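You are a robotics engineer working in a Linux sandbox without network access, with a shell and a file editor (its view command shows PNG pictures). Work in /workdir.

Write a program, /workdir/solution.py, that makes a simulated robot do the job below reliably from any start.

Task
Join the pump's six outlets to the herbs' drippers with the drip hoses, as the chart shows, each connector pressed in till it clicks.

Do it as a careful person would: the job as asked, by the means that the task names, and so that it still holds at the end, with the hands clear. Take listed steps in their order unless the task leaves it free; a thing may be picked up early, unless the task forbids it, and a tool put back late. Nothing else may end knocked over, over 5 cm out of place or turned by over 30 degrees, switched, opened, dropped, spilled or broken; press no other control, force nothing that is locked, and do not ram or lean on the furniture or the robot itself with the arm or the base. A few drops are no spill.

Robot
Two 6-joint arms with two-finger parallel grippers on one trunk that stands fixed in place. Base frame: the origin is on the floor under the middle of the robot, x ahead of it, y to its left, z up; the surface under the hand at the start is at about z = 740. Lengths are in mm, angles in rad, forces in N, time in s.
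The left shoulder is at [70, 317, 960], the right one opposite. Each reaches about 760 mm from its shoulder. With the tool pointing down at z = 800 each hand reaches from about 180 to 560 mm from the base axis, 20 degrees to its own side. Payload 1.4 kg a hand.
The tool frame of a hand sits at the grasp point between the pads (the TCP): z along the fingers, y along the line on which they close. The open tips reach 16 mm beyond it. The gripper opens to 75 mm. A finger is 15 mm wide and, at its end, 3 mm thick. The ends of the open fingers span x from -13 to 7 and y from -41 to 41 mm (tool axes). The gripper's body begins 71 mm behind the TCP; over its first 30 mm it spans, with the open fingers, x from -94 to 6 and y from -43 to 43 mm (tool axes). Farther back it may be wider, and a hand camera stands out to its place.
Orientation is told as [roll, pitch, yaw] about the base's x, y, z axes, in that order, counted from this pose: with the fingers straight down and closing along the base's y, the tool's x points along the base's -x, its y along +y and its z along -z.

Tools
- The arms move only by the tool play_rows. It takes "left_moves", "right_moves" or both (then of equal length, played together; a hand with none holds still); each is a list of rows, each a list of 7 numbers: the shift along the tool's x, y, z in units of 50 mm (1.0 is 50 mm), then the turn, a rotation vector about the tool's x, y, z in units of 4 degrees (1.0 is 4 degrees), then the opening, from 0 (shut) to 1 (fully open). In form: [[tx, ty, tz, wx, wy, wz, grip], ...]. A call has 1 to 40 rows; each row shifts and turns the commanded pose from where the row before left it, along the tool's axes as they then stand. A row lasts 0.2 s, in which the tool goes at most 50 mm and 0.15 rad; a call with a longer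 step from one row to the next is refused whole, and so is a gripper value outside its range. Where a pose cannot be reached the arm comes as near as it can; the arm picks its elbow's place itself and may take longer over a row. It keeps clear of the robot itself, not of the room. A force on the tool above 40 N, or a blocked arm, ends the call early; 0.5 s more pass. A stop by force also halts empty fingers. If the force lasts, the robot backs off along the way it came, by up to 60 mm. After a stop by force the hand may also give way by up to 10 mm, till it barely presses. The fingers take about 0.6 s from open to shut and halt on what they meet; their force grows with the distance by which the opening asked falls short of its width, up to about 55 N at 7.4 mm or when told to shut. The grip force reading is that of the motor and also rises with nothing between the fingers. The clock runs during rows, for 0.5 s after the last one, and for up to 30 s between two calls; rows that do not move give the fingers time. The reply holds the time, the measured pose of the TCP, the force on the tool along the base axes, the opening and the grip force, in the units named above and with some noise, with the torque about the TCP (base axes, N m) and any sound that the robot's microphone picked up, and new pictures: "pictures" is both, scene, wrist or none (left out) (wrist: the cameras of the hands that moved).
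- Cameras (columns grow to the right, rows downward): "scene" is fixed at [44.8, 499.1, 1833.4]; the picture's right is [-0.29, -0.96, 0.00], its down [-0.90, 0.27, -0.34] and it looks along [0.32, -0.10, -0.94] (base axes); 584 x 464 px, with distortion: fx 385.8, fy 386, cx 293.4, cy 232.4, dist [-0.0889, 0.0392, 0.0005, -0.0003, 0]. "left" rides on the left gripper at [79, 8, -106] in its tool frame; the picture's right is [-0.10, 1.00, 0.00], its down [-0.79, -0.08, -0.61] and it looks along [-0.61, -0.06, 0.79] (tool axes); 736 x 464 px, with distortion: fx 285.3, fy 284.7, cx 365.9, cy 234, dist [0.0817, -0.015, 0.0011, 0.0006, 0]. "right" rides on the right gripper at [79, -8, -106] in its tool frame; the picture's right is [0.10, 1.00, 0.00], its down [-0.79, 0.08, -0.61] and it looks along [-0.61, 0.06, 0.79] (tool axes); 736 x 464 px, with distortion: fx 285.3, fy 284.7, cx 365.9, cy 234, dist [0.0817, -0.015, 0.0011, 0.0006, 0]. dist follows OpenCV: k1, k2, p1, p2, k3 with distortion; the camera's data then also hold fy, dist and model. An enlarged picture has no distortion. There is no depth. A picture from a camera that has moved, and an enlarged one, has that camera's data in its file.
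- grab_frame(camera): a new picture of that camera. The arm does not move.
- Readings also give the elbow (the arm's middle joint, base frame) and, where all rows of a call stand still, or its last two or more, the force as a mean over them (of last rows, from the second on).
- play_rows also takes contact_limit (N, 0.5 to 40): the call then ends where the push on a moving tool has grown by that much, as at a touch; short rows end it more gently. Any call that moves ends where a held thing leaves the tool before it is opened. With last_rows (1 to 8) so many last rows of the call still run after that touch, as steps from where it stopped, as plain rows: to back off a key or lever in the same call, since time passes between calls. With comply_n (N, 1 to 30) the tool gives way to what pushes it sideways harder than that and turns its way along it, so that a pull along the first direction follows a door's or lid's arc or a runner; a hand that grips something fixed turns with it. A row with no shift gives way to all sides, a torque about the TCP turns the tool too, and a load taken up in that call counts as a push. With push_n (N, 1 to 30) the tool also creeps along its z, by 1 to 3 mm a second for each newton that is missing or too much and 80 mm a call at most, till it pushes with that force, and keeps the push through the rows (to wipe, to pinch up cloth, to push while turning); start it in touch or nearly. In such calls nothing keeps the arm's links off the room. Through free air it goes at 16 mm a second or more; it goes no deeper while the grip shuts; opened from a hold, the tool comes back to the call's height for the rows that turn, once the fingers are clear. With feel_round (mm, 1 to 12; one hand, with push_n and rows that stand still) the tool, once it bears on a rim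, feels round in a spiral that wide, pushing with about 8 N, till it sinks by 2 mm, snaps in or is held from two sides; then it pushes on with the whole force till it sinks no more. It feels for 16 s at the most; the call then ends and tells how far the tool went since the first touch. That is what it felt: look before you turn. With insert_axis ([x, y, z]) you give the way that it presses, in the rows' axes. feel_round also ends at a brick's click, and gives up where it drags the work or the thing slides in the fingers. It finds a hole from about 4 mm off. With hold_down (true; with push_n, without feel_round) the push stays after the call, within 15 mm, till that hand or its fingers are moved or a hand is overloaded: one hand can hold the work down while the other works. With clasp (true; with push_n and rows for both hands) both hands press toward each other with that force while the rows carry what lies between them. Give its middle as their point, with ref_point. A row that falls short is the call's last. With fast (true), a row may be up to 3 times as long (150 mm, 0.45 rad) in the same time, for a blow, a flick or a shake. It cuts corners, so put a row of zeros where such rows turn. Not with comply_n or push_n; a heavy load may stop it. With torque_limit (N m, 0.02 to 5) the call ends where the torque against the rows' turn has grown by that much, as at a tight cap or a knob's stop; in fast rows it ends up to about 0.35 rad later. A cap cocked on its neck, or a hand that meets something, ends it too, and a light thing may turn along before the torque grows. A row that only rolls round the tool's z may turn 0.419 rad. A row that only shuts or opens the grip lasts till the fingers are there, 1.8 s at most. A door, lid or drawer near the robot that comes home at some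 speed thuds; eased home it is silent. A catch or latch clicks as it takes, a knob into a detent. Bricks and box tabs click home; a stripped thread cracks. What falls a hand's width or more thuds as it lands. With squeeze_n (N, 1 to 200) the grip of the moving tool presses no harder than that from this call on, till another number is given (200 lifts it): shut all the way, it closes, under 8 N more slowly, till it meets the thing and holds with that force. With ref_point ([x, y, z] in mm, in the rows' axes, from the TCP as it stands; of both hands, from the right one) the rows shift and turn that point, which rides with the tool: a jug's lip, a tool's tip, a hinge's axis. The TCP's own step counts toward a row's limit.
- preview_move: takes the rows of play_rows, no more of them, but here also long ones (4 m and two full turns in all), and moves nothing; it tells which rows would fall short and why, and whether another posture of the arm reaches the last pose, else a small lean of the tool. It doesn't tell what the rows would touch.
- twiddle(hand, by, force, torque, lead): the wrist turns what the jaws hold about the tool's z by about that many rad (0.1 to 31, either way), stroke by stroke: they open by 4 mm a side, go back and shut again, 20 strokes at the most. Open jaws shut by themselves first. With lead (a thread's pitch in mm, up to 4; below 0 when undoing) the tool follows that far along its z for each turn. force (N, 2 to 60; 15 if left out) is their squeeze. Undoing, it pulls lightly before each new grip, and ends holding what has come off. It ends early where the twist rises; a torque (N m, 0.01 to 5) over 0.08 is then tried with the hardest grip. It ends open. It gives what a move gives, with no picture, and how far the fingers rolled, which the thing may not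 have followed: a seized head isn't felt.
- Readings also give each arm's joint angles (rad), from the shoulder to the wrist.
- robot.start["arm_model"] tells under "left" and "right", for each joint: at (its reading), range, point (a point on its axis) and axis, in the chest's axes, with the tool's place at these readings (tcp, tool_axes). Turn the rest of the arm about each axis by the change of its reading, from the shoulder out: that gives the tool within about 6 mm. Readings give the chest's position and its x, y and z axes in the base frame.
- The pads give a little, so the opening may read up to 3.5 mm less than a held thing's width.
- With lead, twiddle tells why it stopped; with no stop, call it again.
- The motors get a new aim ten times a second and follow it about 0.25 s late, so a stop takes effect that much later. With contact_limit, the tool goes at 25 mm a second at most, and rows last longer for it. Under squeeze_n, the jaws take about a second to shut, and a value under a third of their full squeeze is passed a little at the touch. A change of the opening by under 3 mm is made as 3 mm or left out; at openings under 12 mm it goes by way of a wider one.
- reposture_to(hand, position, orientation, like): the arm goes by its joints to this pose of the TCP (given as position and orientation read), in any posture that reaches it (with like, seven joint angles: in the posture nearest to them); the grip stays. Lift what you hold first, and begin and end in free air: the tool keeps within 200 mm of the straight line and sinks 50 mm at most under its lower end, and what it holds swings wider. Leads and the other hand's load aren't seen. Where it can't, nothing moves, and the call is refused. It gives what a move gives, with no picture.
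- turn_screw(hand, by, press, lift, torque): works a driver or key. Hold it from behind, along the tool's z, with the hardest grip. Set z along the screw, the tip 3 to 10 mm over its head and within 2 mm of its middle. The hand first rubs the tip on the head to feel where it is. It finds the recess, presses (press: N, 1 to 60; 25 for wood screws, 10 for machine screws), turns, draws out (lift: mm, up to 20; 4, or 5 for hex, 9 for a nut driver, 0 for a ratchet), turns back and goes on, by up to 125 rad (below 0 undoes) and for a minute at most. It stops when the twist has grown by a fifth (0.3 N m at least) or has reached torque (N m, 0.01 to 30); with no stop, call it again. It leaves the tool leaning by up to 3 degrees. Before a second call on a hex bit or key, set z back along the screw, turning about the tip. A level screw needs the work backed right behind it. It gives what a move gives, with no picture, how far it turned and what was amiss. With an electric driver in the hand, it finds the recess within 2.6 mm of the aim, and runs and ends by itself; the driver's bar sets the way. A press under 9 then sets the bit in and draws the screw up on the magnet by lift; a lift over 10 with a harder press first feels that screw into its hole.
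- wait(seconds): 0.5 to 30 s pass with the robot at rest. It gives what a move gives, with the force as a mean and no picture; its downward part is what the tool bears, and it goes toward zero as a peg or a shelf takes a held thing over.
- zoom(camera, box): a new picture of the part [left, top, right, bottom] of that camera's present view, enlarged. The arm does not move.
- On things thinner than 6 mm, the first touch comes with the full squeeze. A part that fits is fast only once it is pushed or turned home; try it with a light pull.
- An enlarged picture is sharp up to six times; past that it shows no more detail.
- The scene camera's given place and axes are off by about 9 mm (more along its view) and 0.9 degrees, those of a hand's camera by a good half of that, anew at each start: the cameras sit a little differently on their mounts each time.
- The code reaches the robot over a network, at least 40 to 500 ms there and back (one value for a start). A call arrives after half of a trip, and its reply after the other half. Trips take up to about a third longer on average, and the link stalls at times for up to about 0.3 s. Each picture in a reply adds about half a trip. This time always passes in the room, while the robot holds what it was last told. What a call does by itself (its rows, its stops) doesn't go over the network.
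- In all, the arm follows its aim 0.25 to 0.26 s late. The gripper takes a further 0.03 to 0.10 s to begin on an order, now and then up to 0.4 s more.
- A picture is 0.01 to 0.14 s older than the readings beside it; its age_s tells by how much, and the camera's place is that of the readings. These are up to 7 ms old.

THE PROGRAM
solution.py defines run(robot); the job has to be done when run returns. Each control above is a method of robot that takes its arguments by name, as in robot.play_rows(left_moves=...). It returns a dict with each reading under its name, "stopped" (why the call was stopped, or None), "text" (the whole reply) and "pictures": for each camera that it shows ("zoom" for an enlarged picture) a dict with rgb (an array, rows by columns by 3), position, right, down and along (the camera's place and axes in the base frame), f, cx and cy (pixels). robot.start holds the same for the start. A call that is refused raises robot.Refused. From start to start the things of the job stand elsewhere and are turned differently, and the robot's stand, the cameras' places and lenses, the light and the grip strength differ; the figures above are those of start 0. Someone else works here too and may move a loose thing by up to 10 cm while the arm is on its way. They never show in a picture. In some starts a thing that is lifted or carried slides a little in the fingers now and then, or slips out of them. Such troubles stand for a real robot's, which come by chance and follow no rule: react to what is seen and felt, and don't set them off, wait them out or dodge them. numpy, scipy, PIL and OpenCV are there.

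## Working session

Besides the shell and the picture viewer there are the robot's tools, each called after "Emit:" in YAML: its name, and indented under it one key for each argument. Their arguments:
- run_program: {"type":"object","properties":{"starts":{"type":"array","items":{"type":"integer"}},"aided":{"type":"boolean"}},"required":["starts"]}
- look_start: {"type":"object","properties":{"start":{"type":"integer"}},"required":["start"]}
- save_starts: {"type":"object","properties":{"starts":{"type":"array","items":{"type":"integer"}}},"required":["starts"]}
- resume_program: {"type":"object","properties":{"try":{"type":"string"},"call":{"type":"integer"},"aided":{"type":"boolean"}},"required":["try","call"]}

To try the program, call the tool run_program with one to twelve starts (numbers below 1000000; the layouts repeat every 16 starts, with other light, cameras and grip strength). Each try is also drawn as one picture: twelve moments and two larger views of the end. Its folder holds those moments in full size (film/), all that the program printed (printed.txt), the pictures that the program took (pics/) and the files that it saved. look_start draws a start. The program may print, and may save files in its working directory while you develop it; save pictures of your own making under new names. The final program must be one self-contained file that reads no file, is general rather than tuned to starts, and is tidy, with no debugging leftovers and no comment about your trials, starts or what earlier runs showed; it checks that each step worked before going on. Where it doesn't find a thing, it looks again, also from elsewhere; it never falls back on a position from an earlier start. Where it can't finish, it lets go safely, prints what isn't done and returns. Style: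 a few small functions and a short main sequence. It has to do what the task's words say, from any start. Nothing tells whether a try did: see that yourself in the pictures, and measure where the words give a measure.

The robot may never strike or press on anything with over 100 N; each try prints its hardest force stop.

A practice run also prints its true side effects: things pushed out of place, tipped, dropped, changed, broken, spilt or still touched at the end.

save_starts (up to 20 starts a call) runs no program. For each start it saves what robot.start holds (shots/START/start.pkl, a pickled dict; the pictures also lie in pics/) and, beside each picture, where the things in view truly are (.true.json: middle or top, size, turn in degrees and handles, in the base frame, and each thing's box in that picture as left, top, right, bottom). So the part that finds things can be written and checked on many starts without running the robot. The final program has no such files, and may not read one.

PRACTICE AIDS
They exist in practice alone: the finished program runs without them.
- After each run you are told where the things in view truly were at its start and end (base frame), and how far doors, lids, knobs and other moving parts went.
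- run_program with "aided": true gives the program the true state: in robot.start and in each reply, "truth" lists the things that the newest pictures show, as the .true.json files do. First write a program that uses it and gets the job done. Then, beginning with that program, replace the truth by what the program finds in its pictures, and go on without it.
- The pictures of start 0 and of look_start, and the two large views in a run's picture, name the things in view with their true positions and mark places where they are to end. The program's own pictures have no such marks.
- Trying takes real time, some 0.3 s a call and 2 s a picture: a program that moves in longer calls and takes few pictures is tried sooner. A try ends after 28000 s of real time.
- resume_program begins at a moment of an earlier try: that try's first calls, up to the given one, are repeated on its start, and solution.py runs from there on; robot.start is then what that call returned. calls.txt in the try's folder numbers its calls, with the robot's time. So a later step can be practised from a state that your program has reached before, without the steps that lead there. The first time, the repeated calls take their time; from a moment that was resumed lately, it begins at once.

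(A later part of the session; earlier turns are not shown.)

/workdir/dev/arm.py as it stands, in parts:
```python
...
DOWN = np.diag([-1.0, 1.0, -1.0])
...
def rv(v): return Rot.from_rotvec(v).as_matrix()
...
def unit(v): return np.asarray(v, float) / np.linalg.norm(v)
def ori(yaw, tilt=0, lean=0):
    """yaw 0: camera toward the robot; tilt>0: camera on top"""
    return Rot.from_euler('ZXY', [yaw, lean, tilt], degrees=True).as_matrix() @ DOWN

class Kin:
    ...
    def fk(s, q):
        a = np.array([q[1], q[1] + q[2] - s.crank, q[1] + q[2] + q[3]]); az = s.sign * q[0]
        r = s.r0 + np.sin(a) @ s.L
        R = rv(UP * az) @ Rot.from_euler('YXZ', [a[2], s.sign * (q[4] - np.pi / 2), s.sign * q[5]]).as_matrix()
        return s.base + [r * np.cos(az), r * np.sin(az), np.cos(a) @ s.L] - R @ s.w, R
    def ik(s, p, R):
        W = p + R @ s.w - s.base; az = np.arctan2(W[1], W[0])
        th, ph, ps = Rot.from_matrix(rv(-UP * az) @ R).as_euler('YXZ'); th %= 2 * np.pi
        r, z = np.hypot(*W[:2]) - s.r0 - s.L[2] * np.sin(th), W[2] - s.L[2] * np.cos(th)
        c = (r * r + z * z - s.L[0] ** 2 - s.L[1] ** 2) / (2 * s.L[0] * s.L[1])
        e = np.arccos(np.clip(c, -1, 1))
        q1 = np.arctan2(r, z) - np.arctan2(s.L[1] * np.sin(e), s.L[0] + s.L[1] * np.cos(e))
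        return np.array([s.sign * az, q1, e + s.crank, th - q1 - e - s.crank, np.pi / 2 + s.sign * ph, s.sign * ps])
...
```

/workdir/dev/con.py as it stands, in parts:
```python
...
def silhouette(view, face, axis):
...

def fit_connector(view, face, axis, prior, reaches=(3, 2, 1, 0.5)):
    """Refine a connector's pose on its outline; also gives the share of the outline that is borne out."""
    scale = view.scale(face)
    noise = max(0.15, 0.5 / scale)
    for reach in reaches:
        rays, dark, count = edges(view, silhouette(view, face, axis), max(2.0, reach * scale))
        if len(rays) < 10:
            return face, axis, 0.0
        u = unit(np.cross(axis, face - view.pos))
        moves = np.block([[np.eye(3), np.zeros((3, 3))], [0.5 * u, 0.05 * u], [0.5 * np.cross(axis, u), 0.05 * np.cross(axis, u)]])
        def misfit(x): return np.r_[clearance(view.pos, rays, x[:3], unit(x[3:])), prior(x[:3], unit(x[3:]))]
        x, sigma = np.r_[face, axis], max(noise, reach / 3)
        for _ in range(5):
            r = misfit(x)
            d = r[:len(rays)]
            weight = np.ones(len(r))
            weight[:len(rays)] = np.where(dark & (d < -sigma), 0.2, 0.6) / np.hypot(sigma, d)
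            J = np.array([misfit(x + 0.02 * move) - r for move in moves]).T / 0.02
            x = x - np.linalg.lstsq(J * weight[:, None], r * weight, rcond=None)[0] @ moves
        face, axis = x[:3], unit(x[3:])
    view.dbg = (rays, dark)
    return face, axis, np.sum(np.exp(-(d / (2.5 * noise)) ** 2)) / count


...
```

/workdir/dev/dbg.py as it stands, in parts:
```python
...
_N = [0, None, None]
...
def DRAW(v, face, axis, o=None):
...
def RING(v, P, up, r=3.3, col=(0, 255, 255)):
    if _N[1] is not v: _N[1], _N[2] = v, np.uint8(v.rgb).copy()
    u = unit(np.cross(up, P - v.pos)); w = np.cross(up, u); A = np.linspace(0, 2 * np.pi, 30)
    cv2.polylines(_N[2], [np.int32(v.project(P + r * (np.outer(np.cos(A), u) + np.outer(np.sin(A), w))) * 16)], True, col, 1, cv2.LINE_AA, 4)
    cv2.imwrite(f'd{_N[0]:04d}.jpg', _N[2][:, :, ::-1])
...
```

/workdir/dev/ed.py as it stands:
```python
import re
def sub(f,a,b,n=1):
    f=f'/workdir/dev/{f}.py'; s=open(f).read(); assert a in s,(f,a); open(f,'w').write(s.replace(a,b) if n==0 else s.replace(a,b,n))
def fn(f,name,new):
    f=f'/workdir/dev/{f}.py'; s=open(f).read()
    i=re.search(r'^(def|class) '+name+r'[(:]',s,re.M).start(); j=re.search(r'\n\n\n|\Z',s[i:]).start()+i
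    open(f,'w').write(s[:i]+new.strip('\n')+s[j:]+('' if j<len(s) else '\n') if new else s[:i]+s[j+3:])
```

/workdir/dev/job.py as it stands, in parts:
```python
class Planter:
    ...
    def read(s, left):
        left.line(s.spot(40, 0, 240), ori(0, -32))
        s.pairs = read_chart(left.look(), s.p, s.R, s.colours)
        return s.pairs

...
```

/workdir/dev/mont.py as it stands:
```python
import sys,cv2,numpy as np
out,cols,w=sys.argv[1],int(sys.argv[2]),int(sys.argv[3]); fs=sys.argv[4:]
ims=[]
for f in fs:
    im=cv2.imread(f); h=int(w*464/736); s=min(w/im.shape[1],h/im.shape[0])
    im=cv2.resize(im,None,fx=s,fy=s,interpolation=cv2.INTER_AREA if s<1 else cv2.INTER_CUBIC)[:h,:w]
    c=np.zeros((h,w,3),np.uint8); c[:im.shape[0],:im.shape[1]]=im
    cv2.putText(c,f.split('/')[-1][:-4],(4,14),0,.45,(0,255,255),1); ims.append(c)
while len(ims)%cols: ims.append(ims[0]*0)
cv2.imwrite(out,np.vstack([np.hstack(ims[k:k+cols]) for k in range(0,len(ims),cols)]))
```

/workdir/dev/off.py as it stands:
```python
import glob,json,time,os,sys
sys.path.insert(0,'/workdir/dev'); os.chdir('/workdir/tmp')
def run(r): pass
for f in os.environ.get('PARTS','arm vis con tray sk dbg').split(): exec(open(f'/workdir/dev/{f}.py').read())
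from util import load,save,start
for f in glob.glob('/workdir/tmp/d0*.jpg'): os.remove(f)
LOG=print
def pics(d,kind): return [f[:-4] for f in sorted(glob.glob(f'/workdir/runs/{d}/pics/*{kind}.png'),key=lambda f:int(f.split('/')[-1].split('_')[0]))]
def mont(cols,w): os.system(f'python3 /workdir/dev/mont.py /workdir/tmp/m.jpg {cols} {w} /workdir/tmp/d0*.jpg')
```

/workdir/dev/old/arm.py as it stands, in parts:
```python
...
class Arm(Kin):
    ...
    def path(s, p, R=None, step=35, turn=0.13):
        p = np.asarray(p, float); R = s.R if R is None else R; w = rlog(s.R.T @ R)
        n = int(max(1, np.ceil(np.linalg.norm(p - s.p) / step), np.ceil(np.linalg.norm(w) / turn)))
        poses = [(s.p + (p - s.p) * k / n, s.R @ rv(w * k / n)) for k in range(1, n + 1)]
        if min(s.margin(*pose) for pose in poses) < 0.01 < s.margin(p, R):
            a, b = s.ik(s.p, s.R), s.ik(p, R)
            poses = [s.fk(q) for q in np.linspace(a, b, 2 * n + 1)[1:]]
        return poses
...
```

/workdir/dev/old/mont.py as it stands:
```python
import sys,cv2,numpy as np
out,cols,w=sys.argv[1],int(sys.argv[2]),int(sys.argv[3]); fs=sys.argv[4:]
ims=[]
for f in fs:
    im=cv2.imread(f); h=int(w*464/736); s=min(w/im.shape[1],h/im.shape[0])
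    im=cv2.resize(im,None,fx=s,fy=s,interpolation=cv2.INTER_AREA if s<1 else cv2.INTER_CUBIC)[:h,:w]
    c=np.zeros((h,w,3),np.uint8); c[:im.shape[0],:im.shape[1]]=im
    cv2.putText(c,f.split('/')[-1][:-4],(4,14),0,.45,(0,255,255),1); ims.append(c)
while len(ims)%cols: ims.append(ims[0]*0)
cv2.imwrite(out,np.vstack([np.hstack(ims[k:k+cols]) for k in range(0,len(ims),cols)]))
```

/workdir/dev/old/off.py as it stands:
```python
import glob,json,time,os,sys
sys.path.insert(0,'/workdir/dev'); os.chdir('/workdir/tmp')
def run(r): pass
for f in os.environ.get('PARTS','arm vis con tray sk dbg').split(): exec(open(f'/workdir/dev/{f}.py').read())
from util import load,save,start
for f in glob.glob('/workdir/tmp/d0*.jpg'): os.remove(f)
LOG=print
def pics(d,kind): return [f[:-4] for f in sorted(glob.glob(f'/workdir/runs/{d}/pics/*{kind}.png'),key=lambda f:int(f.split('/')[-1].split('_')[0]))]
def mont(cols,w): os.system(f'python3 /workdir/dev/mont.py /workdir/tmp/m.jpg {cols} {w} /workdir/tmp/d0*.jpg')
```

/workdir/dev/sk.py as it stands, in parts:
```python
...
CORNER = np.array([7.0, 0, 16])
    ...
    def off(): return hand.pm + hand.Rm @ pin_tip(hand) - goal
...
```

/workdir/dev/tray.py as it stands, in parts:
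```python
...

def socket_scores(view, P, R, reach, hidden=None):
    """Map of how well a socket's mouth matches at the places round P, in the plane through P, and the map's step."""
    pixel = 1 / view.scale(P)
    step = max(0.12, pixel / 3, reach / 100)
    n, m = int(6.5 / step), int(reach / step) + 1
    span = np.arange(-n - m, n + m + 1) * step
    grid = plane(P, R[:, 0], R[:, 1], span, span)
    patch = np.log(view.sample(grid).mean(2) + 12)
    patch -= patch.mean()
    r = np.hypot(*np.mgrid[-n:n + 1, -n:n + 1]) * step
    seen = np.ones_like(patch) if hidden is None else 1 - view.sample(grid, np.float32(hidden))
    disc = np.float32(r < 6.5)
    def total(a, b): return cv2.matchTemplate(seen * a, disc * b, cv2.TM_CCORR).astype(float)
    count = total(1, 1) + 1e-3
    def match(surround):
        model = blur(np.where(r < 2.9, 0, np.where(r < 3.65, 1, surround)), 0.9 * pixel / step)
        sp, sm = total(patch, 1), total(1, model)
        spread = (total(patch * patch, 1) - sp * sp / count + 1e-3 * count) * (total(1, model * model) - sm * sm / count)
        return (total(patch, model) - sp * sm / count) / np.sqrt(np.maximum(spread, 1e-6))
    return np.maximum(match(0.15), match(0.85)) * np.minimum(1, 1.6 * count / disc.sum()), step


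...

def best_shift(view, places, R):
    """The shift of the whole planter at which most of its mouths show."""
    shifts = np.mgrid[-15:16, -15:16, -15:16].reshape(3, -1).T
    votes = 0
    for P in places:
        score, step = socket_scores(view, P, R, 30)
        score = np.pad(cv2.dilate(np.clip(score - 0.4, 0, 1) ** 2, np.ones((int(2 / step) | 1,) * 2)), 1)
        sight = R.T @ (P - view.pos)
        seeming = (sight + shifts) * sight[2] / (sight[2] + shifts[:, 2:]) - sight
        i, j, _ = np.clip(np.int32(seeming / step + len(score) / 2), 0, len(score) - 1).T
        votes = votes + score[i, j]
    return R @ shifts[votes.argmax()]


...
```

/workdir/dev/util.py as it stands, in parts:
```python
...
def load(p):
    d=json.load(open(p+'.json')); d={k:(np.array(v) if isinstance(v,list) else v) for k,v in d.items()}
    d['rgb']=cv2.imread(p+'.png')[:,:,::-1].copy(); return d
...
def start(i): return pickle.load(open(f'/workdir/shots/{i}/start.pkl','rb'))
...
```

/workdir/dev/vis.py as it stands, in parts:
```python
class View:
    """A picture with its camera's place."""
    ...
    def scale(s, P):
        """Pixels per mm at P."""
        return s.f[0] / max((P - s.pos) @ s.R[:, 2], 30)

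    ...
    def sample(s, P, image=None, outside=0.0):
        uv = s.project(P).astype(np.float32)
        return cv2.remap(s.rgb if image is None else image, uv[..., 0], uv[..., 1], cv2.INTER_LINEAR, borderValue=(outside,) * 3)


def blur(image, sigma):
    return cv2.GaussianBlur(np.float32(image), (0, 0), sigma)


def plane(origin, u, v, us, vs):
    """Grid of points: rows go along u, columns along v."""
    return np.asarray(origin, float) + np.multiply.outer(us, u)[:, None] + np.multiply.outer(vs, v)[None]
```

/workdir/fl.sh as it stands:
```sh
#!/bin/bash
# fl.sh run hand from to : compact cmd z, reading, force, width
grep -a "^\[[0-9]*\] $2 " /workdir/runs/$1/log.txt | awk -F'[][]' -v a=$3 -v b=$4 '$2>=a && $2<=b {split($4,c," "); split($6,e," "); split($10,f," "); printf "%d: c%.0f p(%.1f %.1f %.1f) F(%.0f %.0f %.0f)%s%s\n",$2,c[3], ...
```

View /workdir/tmp/m.jpg

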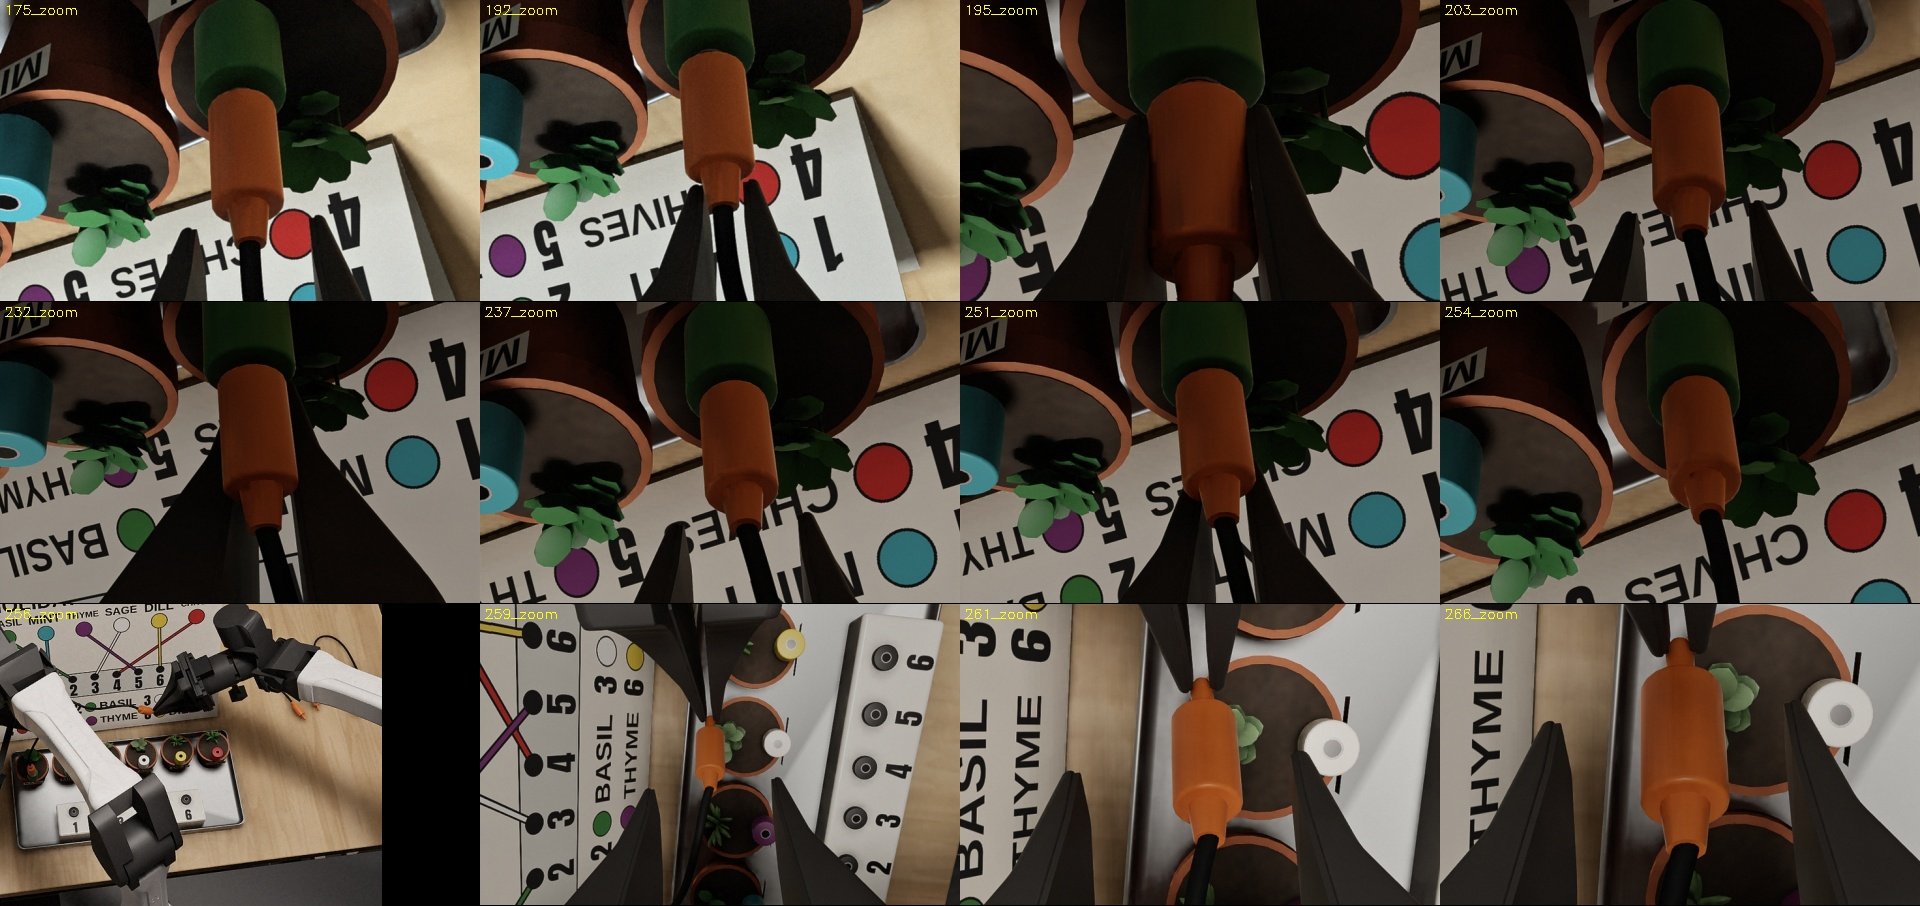

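```bash
cd /workdir
cat > dev/t12.py <<'EOF'
exec(open('/workdir/dev/off.py').read())
import re
st=start(10); K=Kin(st['arm_model']['left'],np.array(st['chest position']))
def parse(run,a,b):
    out=[]
    for l in open(f'/workdir/runs/{run}/log.txt',errors='ignore'):
        m=re.match(r'\[(\d+)\] L t',l)
        if m and a<=int(m[1])<=b:
            v=[np.array(x.split(),float) for x in re.findall(r'\[([-\d. ]+)\]',l)[1:5]]; out.append(v)
    return out
def jac(q,tip):
    p,R=K.fk(q); return np.array([(lambda P:(P[0]+P[1]@tip-p-R@tip)/1e-5)(K.fk(q+1e-5*e)) for e in np.eye(6)]).T
R=ori(-20,-18)
for run,a,b,tip in (('026_start3',150,167,CORNER),('026_start10',208,218,CORNER),('026_start10',158,174,np.array([4,0,26]))):
    print(run)
    for c,e,r,F in parse(run,a,b):
        q=K.ik(c,R); dq=K.ik(c+e,rv(np.radians(r))@R)-q
        print((dq*1000).round(0),(jac(q,tip).T@F/1000).round(2),F)
    print(jac(q,tip).round(0))
EOF
python3 dev/t12.py
```

```text
026_start3
[  3.   2. -11.  14.  -1.   3.] [ 0.09  0.2   0.34  0.2  -0.04  0.03] [-0.6 -0.5 -0.3]
[  5.  -0. -14.  20.  -0.   3.] [-0.23  0.42  0.4   0.13  0.12 -0.01] [-0.6  0.4 -1. ]
[  4.  -1. -14.  19.  -1.   5.] [ 0.34 -0.14  0.27  0.33 -0.16  0.08] [-0.9 -1.3  0.8]
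[  4.  -6. -13.  20.  -2.   5.] [ 0.07 -2.22 -1.5  -0.12 -0.07  0.01] [ 0.  -0.2  6. ]
[  3.  -9. -17.  26.  -2.   6.] [ 0.43 -3.23 -2.15 -0.14 -0.25  0.05] [ 0.2 -1.1  8.8]
[  3. -11. -19.  29.  -3.   5.] [-0.04 -4.88 -2.9   0.1  -0.05  0.05] [-1.5 -0.5 13.7]
[  3. -14. -21.  32.  -3.   8.] [ 0.04 -5.89 -3.43  0.17 -0.11  0.08] [-1.9 -0.9 16.6]
[  1. -17. -23.  35.  -5.   8.] [-0.16 -6.34 -3.52  0.33 -0.01  0.08] [-2.8 -0.7 18.1]
[  2. -21. -21.  35.  -7.   7.] [-0.   -7.66 -4.24  0.4  -0.11  0.12] [-3.2 -1.3 21.9]
[  3. -24. -25.  40.  -6.  10.] [-0.35 -8.26 -3.79  1.12  0.05  0.19] [-6.3 -1.6 24.6]
[  1. -24. -24.  43. -10.  11.] [-0.52 -8.62 -4.1   1.02  0.12  0.16] [-6.2 -1.1 25.5]
[  2. -23. -27.  48. -11.  10.] [-0.64 -8.58 -3.69  1.34  0.18  0.19] [-7.5 -1.3 25.9]
[  2. -27. -27.  51. -10.  14.] [ -0.97 -10.01  -4.94   0.97   0.32   0.12] [-6.8 -0.1 29.4]
[  1. -29. -30.  58. -13.  15.] [ -1.04 -10.64  -4.69   1.51   0.34   0.2 ] [-9.  -0.8 32. ]
[  2. -17. -22.  32. -10.  16.] [-0.08 -5.28 -2.35  0.8  -0.04  0.15] [-4.2 -1.5 15.8]
[  3.  -9. -18.  23.  -7.  14.] [-0.33 -1.36 -0.07  0.7   0.14  0.07] [-3.2 -0.4  4.7]
[  4.  -9. -10.  13.  -2.   8.] [ 0.07  0.14  0.42  0.3  -0.03  0.05] [-1.  -0.6  0. ]
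[[ 148. -115. -333. -240.  -71.  -17.]
 [-362.  -49. -142. -102.  171.  -48.]
 [   0. -371. -254.  -23.   -5.    0.]]
026_start10
[ -2.  -3. -13.  16.  -5.   1.] [-0.03 -0.52 -0.73 -0.35  0.01 -0.05] [1.1 0.6 1.1]
[ -4.  -4. -16.  21.  -4.  -1.] [-0.   -0.61 -0.57 -0.15 -0.01 -0.02] [0.4 0.2 1.6]
[ -4.  -7. -18.  23.  -5.  -1.] [ 0.46 -1.   -0.56  0.09 -0.25  0.07] [ 0.  -1.4  3.1]
[ -3.  -9. -21.  26.  -8.  -1.] [ 0.2  -1.37 -0.8   0.09 -0.13  0.05] [-0.4 -0.8  4.2]
[ -5. -12. -20.  25. -12.  -0.] [ 0.35 -3.14 -1.98  0.06 -0.23  0.07] [-0.5 -1.3  9.4]
[ -3. -17. -19.  24. -13.   4.] [ 0.06 -4.04 -2.09  0.49 -0.1   0.11] [-2.6 -1.4 12.7]
[ -3. -19. -22.  29. -13.   4.] [-0.36 -6.14 -3.55  0.39  0.08  0.08] [-3.2 -0.4 18.8]
[ -3. -23. -22.  31. -13.   6.] [-0.52 -6.82 -3.3   0.99  0.15  0.15] [-5.7 -1.1 21.7]
[ -4. -26. -23.  36. -15.   5.] [-0.08 -8.45 -4.69  0.67 -0.09  0.16] [-4.4 -1.8 26.1]
[ -4. -25. -23.  39. -14.   7.] [-0.22 -7.89 -4.03  0.91 -0.02  0.18] [-5.3 -1.8 24.8]
[ -5. -27. -25.  46. -17.   8.] [-0.44 -9.1  -5.11  0.62  0.08  0.13] [-4.8 -0.9 28. ]
[[ 155. -120. -339. -235.  -80.  -17.]
 [-333.  -58. -164. -114.  168.  -48.]
 [   0. -347. -246.  -22.   -6.    0.]]
026_start10
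[-1. -0.  1.  2. -6.  1.] [-0.17 -0.37 -0.4  -0.14  0.08 -0.03] [0.2 0.6 0.9]
[ 1. -2. -1.  6. -5.  0.] [-0.35 -0.37 -0.03  0.19  0.18 -0.  ] [-1.2  0.5  1.4]
[ 1. -1. -1.  4. -5.  0.] [ 0.12 -0.    0.14  0.13 -0.06  0.03] [-0.3 -0.5  0.2]
[ 1. -1. -3.  6. -5.  1.] [ 0.09  0.03  0.81  0.72 -0.05  0.1 ] [-2.4 -1.4  1. ]
[-1. -4. -2.  7. -7.  1.] [ 0.28 -0.53  0.29  0.58 -0.17  0.11] [-1.8 -1.7  2.5]
[-0. -8.  0.  8. -9.  2.] [ 0.14 -1.37 -0.68  0.18 -0.11  0.05] [-0.8 -0.8  4.4]
[ 0. -9.  2.  8. -6.  5.] [ 0.15 -1.16 -0.87 -0.12 -0.11  0.01] [ 0.3 -0.3  3.3]
[ 1. -8. -7. 19. -6.  6.] [-0.15 -1.86 -0.28  0.81  0.02  0.11] [-3.5 -1.2  6.9]
[  0. -11.  -7.  23.  -6.   5.] [-0.14 -3.63 -1.81  0.43 -0.03  0.08] [-2.6 -0.8 11.6]
[  1. -13.  -8.  25.  -5.   8.] [-0.2  -4.47 -2.23  0.52 -0.02  0.09] [-3.2 -0.9 14.3]
[  0. -16. -10.  29.  -5.   9.] [ 0.09 -4.91 -1.71  1.21 -0.19  0.21] [-5.4 -2.8 16.8]
[ -0. -19.  -8.  29.  -7.  11.] [ 0.02 -6.38 -3.23  0.65 -0.2   0.15] [-3.9 -1.9 20.3]
[ -2. -21. -11.  36.  -6.  11.] [-0.19 -6.98 -3.2   0.99 -0.1   0.18] [-5.5 -2.  22.7]
[ 1. -5. -5. 13. -5. 10.] [-0.28 -2.16 -1.42 -0.06  0.08 -0.01] [-0.7  0.5  6.4]
[ 1. -2. -3.  8. -4.  6.] [-0.42 -1.58 -1.58 -0.52  0.18 -0.09] [0.9 1.7 3.9]
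[ 1. -4.  1.  2. -2.  9.] [ 0.14  0.23  0.82  0.61 -0.07  0.09] [-1.9 -1.3  0.3]
[[ 156. -130. -348. -241.  -86.  -16.]
 [-332.  -65. -175. -121.  175.  -45.]
 [   0. -347. -247.  -26.  -10.    0.]]
```

```bash
cd /workdir && python3 dev/mont.py tmp/m.jpg 3 620 runs/026_start6/d0{111,119,135}.jpg runs/026_start9/d0{210,227}.jpg runs/026_start10/d0151.jpg; ./fl.sh 026_start6 L 110 121; ./fl.sh 026_start9 L 200 211
```

```text
110: c856 p(333.5 552.8 856.1) F(0 1 1) w 12.8 	112: c853 p(331.7 554.4 854.6) F(-0 -1 1) w 12.8 	113: c851 p(330.4 554.3 851.9) F(-2 -2 -0) w 12.8 
114: c849 p(331.3 554.8 849.9) F(1 1 4) w 12.8 	115: c847 p(331.6 554.3 849.4) F(-0 0 8) w 12.8 	116: c845 p(331.5 554.0 849.1) F(-0 1 10) w 12.8 
117: c843 p(331.4 553.8 848.6) F(-1 1 15) w 12.8 	118: c849 p(331.8 553.9 849.7) F(-1 -2 4) w 12.8 	120: c855 p(330.6 554.2 853.1) F(1 0 -1) w 12.8 
121: c858 p(331.4 553.7 856.4) F(1 2 -1) w 12.8 		
200: c856 p(309.1 566.4 855.5) F(-1 1 1) w 12.7 	201: c855 p(309.2 566.2 854.8) F(0 -0 0) w 12.7 	202: c856 p(310.1 566.5 854.4) F(-0 -1 -0) w 12.7 
203: c856 p(310.9 568.1 855.8) F(-1 -1 -1) w 12.7 	204: c854 p(310.4 568.3 854.6) F(0 -0 1) w 12.7 	205: c852 p(311.5 568.3 851.7) F(1 0 1) w 12.7 
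206: c850 p(312.0 567.8 851.4) F(-1 -1 2) w 12.7 	207: c848 p(312.0 567.9 850.9) F(-1 -1 8) w 12.7 	208: c846 p(311.9 567.8 850.4) F(-1 0 14) w 12.7 
209: c851 p(311.4 568.3 851.7) F(-0 -0 2) w 12.7 	211: c857 p(311.4 568.2 855.9) F(0 1 0) w 12.7 	
```

View /workdir/tmp/m.jpg

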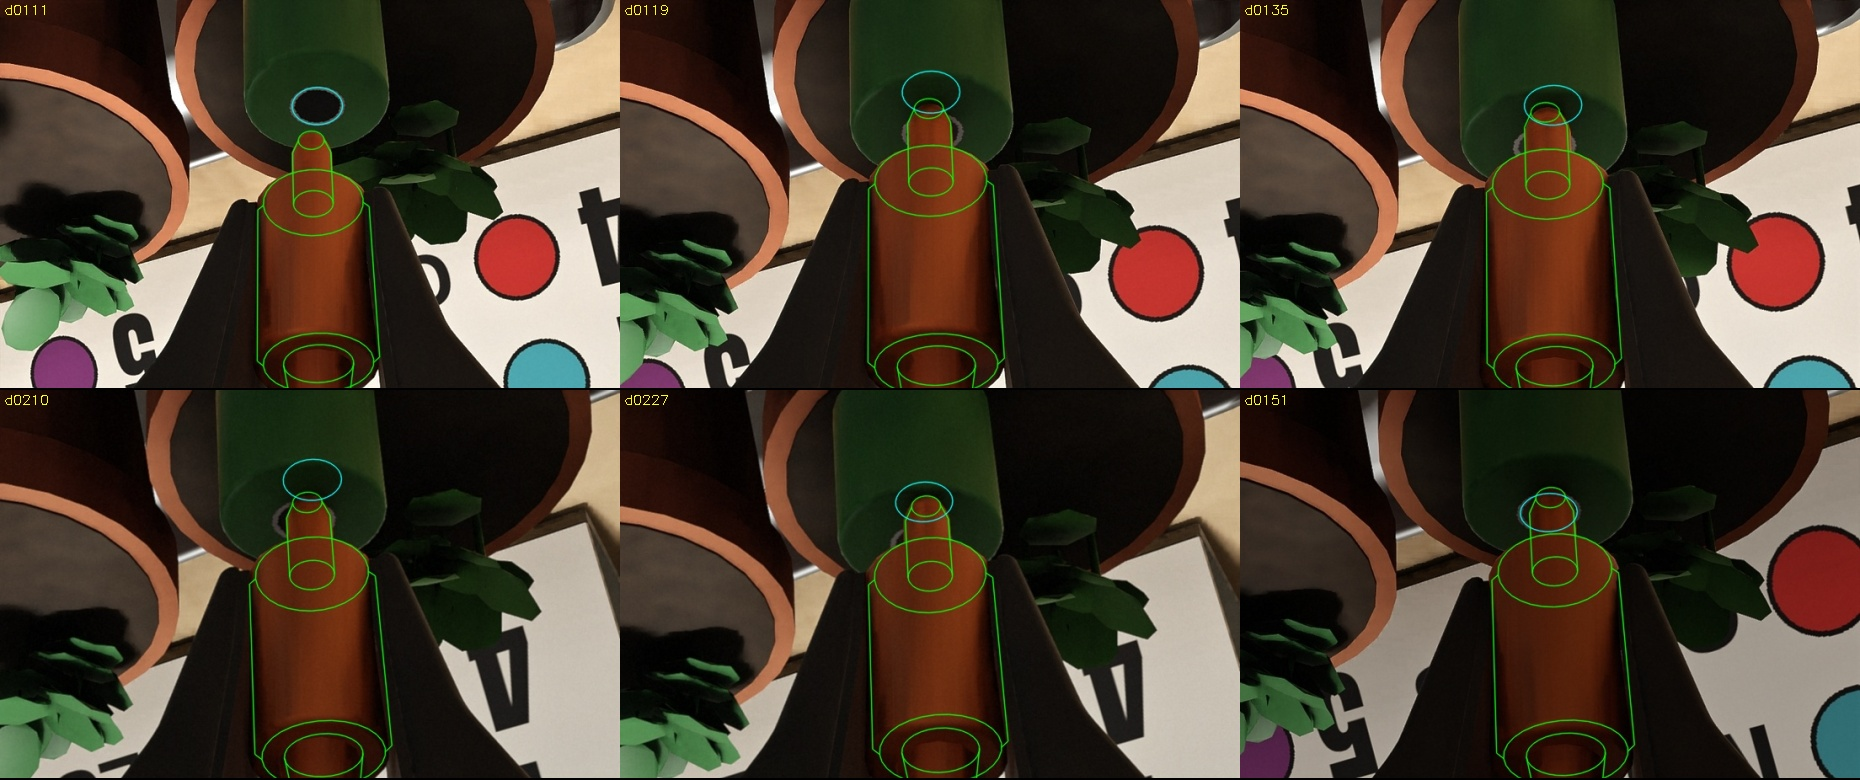

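```bash
cd /workdir && python3 - <<'EOF'
import sys; sys.path.insert(0,'/workdir/dev')
from ed import *
sub('con','def fit_connector(view, face, axis, prior, reaches=(3, 2, 1, 0.5)):','def fit_connector(view, face, axis, prior, gripped=False):')
sub('con','    for reach in reaches:\n','    for reach in (3, 2, 1, 0.5):\n')
sub('con','''        if len(rays) < 10:
''','''        if gripped:
            along = np.cross(rays, np.cross(axis, rays))
            free = np.abs(along @ (view.pos - face) / (along @ axis) + 12.5) > 13.5
            rays, dark, count = rays[free], dark[free], count / 2
        if len(rays) < 10:
''')
s=open('/workdir/dev/tray.py').read()
i=s.index('def socket_scores'); j=s.index('def best_shift')
s=s[:i]+'''def top_patch(view, P, R, n, step, hidden=None):
    """The plane through P as seen from above, n steps to each side, and which of it shows."""
    span = np.arange(-n, n + 1) * step
    grid = plane(P, R[:, 0], R[:, 1], span, span)
    hidden = np.zeros(view.rgb.shape[:2]) if hidden is None else hidden
    return np.log(view.sample(grid) + 12), 1 - view.sample(grid, np.float32(hidden), 1)


def correlate(patch, seen, model, disc):
    """Correlation of the model with the patch at each place, over what shows of both."""
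    def total(a, b): return cv2.matchTemplate(np.float32(seen * a), np.float32(disc * b), cv2.TM_CCORR).astype(float)
    count, joint, own, other = total(1, 1) + 1e-3, 0, 0, 0
    for a, b in zip(cv2.split(patch - patch.mean()), cv2.split(model - model.mean())):
        sa, sb = total(a, 1), total(1, b)
        joint, own, other = joint + total(a, b) - sa * sb / count, own + total(a * a, 1) - sa * sa / count, other + total(1, b * b) - sb * sb / count
    return joint / np.sqrt(np.maximum((own + 1e-3 * count) * other, 1e-3)) * np.minimum(1, 1.6 * count / disc.sum())


def summit(score):
    """Place of the map's peak, counted from its middle, and its height."""
    i, j = np.add(np.unravel_index(score[1:-1, 1:-1].argmax(), np.subtract(score.shape, 2)), 1)
    def peak(a): return np.clip((a[0] - a[2]) / min(2 * (a[0] + a[2] - 2 * a[1]), -1e-9), -1, 1) - len(score) // 2
    return np.array([i + peak(score[i - 1:i + 2, j]), j + peak(score[i, j - 1:j + 2]), 0]), score[i, j]


def socket_scores(view, P, R, reach, hidden=None):
    """Map of how well a socket's mouth matches at the places round P, and the map's step."""
    pixel = 1 / view.scale(P)
    step = max(0.12, pixel / 3, reach / 100)
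    n = int(6.5 / step)
    patch, seen = top_patch(view, P, R, n + int(reach / step) + 1, step, hidden)
    r = np.hypot(*np.mgrid[-n:n + 1, -n:n + 1]) * step
    models = [blur(np.where(r < 2.9, 0, np.where(r < 3.65, 1, surround)), 0.9 * pixel / step) for surround in (0.15, 0.85)]
    return np.max([correlate(patch.mean(2), seen, model, r < 6.5) for model in models], 0), step


def find_socket(view, P, R, reach, hidden=None):
    """Middle of the socket's mouth near P, and how well it matches."""
    score, step = socket_scores(view, P, R, reach, hidden)
    place, score = summit(score)
    return P + step * R @ place, score


'''+s[j:]
open('/workdir/dev/tray.py','w').write(s)
EOF
cat > dev/t13.py <<'EOF'
exec(open('/workdir/dev/off.py').read())
import re,pickle
def callpics(run):
    # call number -> picture
    d={}
    for f in glob.glob(f'/workdir/runs/{run}/d0*.jpg'):
        im=cv2.imread(f); d[int(f[-8:-4])]=im
    ps=pics(run,'zoom'); ims=[cv2.imread(p+'.png') for p in ps]
    return {k:ps[int(np.argmin([np.abs(np.int16(im[::8,::8])-a[::8,::8]).mean() if a.shape==im.shape else 999 for a in ims]))] for k,im in d.items()}
for s,h0,calls in ((3,((2.44,-0.16,20.79),(0.32,-0.01,0.95)),(95,97,112)),(6,((2.46,-1.73,19.4),(0.3,0,0.95)),(109,111,119,122,135,138)),(9,((2.31,0.2,19.08),(0.3,0,0.95)),(197,199,210,213,227,230)),(10,((4.25,0.45,21.27),(0.31,0.01,0.95)),(138,140,151,154))):
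    run=f'026_start{s}'; cp=callpics(run); st=start(s); S=pickle.load(open(f'/workdir/runs/{run}/state.pkl','rb')); off,tint=S['left']
    Rm=Rot.from_euler('xyz',st['left_orientation']).as_matrix()@DOWN; L=View(st['pictures']['left']); lp,lR=Rm.T@(L.pos-st['left_position']),Rm.T@L.R
    mouth,R,_=S['planter']['mouths'][6]; tmpl=None
    print(s,h0)
    for c in calls:
        v=View(load(cp[c])); Rm=v.R@lR.T; pm=v.pos-Rm@lp; v=View(load(cp[c]),Rm@off,tint); _N[0]=s*1000+c if s<10 else c
        face,axis=pm+Rm@h0[0],Rm@unit(h0[1]); res=[]
        for sd,ra in ((5,0.03),(0.5,0.03)):
            f,a,sc=fit_connector(v,face,axis,lambda f,a: np.r_[(f-face)/5,(f-face)@np.cross(Rm[:,1],axis)/sd,(a-axis)/ra],True)
            res+=[Rm.T@(f-pm),(Rm.T@a)[:2],round(sc,2)]
        hid=cv2.dilate(silhouette(v,f,a),np.ones((7,7)))
        P,sc=find_socket(v,mouth,R,6,hid)
        if sc>0.8: tmpl=top_patch(v,P,R,60,0.2,hid)
        else:
            pl,sc=summit(correlate(*top_patch(v,f+11*a,R,100,0.2,hid),*tmpl)); P=f+11*a+0.2*R@pl; res+=[0.2*pl,round(sc,2)]
        print(c,*res); _N[0]=len(glob.glob('d0*.jpg')); DRAW(v,f,a,v.dbg); RING(v,P,R[:,2])
mont(5,400)
EOF
python3 dev/t13.py
```

```text
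3 ((2.44, -0.16, 20.79), (0.32, -0.01, 0.95))
95 [ 1.31 -1.13 22.36] [ 0.32 -0.01] 0.5 [ 2.31 -1.02 20.66] [ 0.31 -0.01] 0.5
97 [ 2.02 -0.91 20.98] [ 0.29 -0.01] 0.49 [ 2.31 -0.88 20.47] [ 0.28 -0.01] 0.49
112 [ 2.33 -0.96 20.44] [ 0.29 -0.01] 0.49 [ 2.3  -0.94 20.46] [ 0.29 -0.01] 0.47 [ 2.23 -0.92  0.  ] 0.68
6 ((2.46, -1.73, 19.4), (0.3, 0, 0.95))
109 [ 4.46  0.44 19.27] [0.29 0.  ] 0.64 [ 3.57  0.33 20.8 ] [0.3 0. ] 0.63
111 [ 4.29  0.43 19.48] [ 0.29 -0.  ] 0.54 [ 3.33  0.32 21.28] [ 0.3  -0.01] 0.51
119 [ 4.48  0.47 19.05] [0.28 0.  ] 0.54 [ 3.33  0.3  21.13] [0.29 0.  ] 0.53 [ 2.82 -0.8   0.  ] 0.86
122 [ 3.91  0.39 20.26] [ 0.3 -0. ] 0.48 [ 3.31  0.32 21.37] [ 0.3  -0.01] 0.49
135 [ 4.23  0.41 19.49] [ 0.28 -0.  ] 0.5 [ 3.19  0.26 21.47] [ 0.29 -0.  ] 0.5 [ 2.39 -1.35  0.  ] 0.74
138 [ 4.19  0.44 19.69] [ 0.3 -0. ] 0.48 [ 3.22  0.3  21.57] [ 0.3 -0. ] 0.49
9 ((2.31, 0.2, 19.08), (0.3, 0, 0.95))
197 [ 4.04  0.43 18.78] [ 0.28 -0.01] 0.65 [ 3.16  0.35 20.21] [ 0.29 -0.01] 0.63
199 [ 4.36  0.51 18.37] [ 0.28 -0.01] 0.6 [ 3.09  0.39 20.6 ] [ 0.29 -0.01] 0.55
210 [ 4.39  0.49 18.26] [ 0.27 -0.01] 0.51 [ 3.02  0.35 20.73] [ 0.28 -0.01] 0.49 [ 1.7  -1.24  0.  ] 0.75
213 [ 4.14  0.5  18.75] [ 0.28 -0.01] 0.51 [ 3.03  0.4  20.76] [ 0.29 -0.01] 0.5
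227 [ 3.54  0.42 19.85] [ 0.28 -0.01] 0.5 [ 3.    0.36 20.82] [ 0.28 -0.01] 0.51 [ 4.85 -2.96  0.  ] 0.76
230 [ 3.86  0.45 19.32] [ 0.28 -0.01] 0.52 [ 2.96  0.35 20.99] [ 0.28 -0.01] 0.5
10 ((4.25, 0.45, 21.27), (0.31, 0.01, 0.95))
138 [ 3.59 -0.92 21.75] [ 0.31 -0.01] 0.53 [ 4.11 -0.84 20.82] [ 0.31 -0.01] 0.53
140 [ 4.89 -0.71 19.56] [ 0.31 -0.01] 0.54 [ 4.22 -0.77 20.73] [ 0.31 -0.01] 0.52
151 [ 4.68 -0.77 19.88] [ 0.3 -0. ] 0.5 [ 4.15 -0.83 20.8 ] [ 0.3 -0. ] 0.53 [ 1.97 -1.21  0.  ] 0.78
154 [ 5.09 -0.68 19.11] [ 0.31 -0.01] 0.53 [ 4.16 -0.8  20.78] [ 0.31 -0.01] 0.51
```

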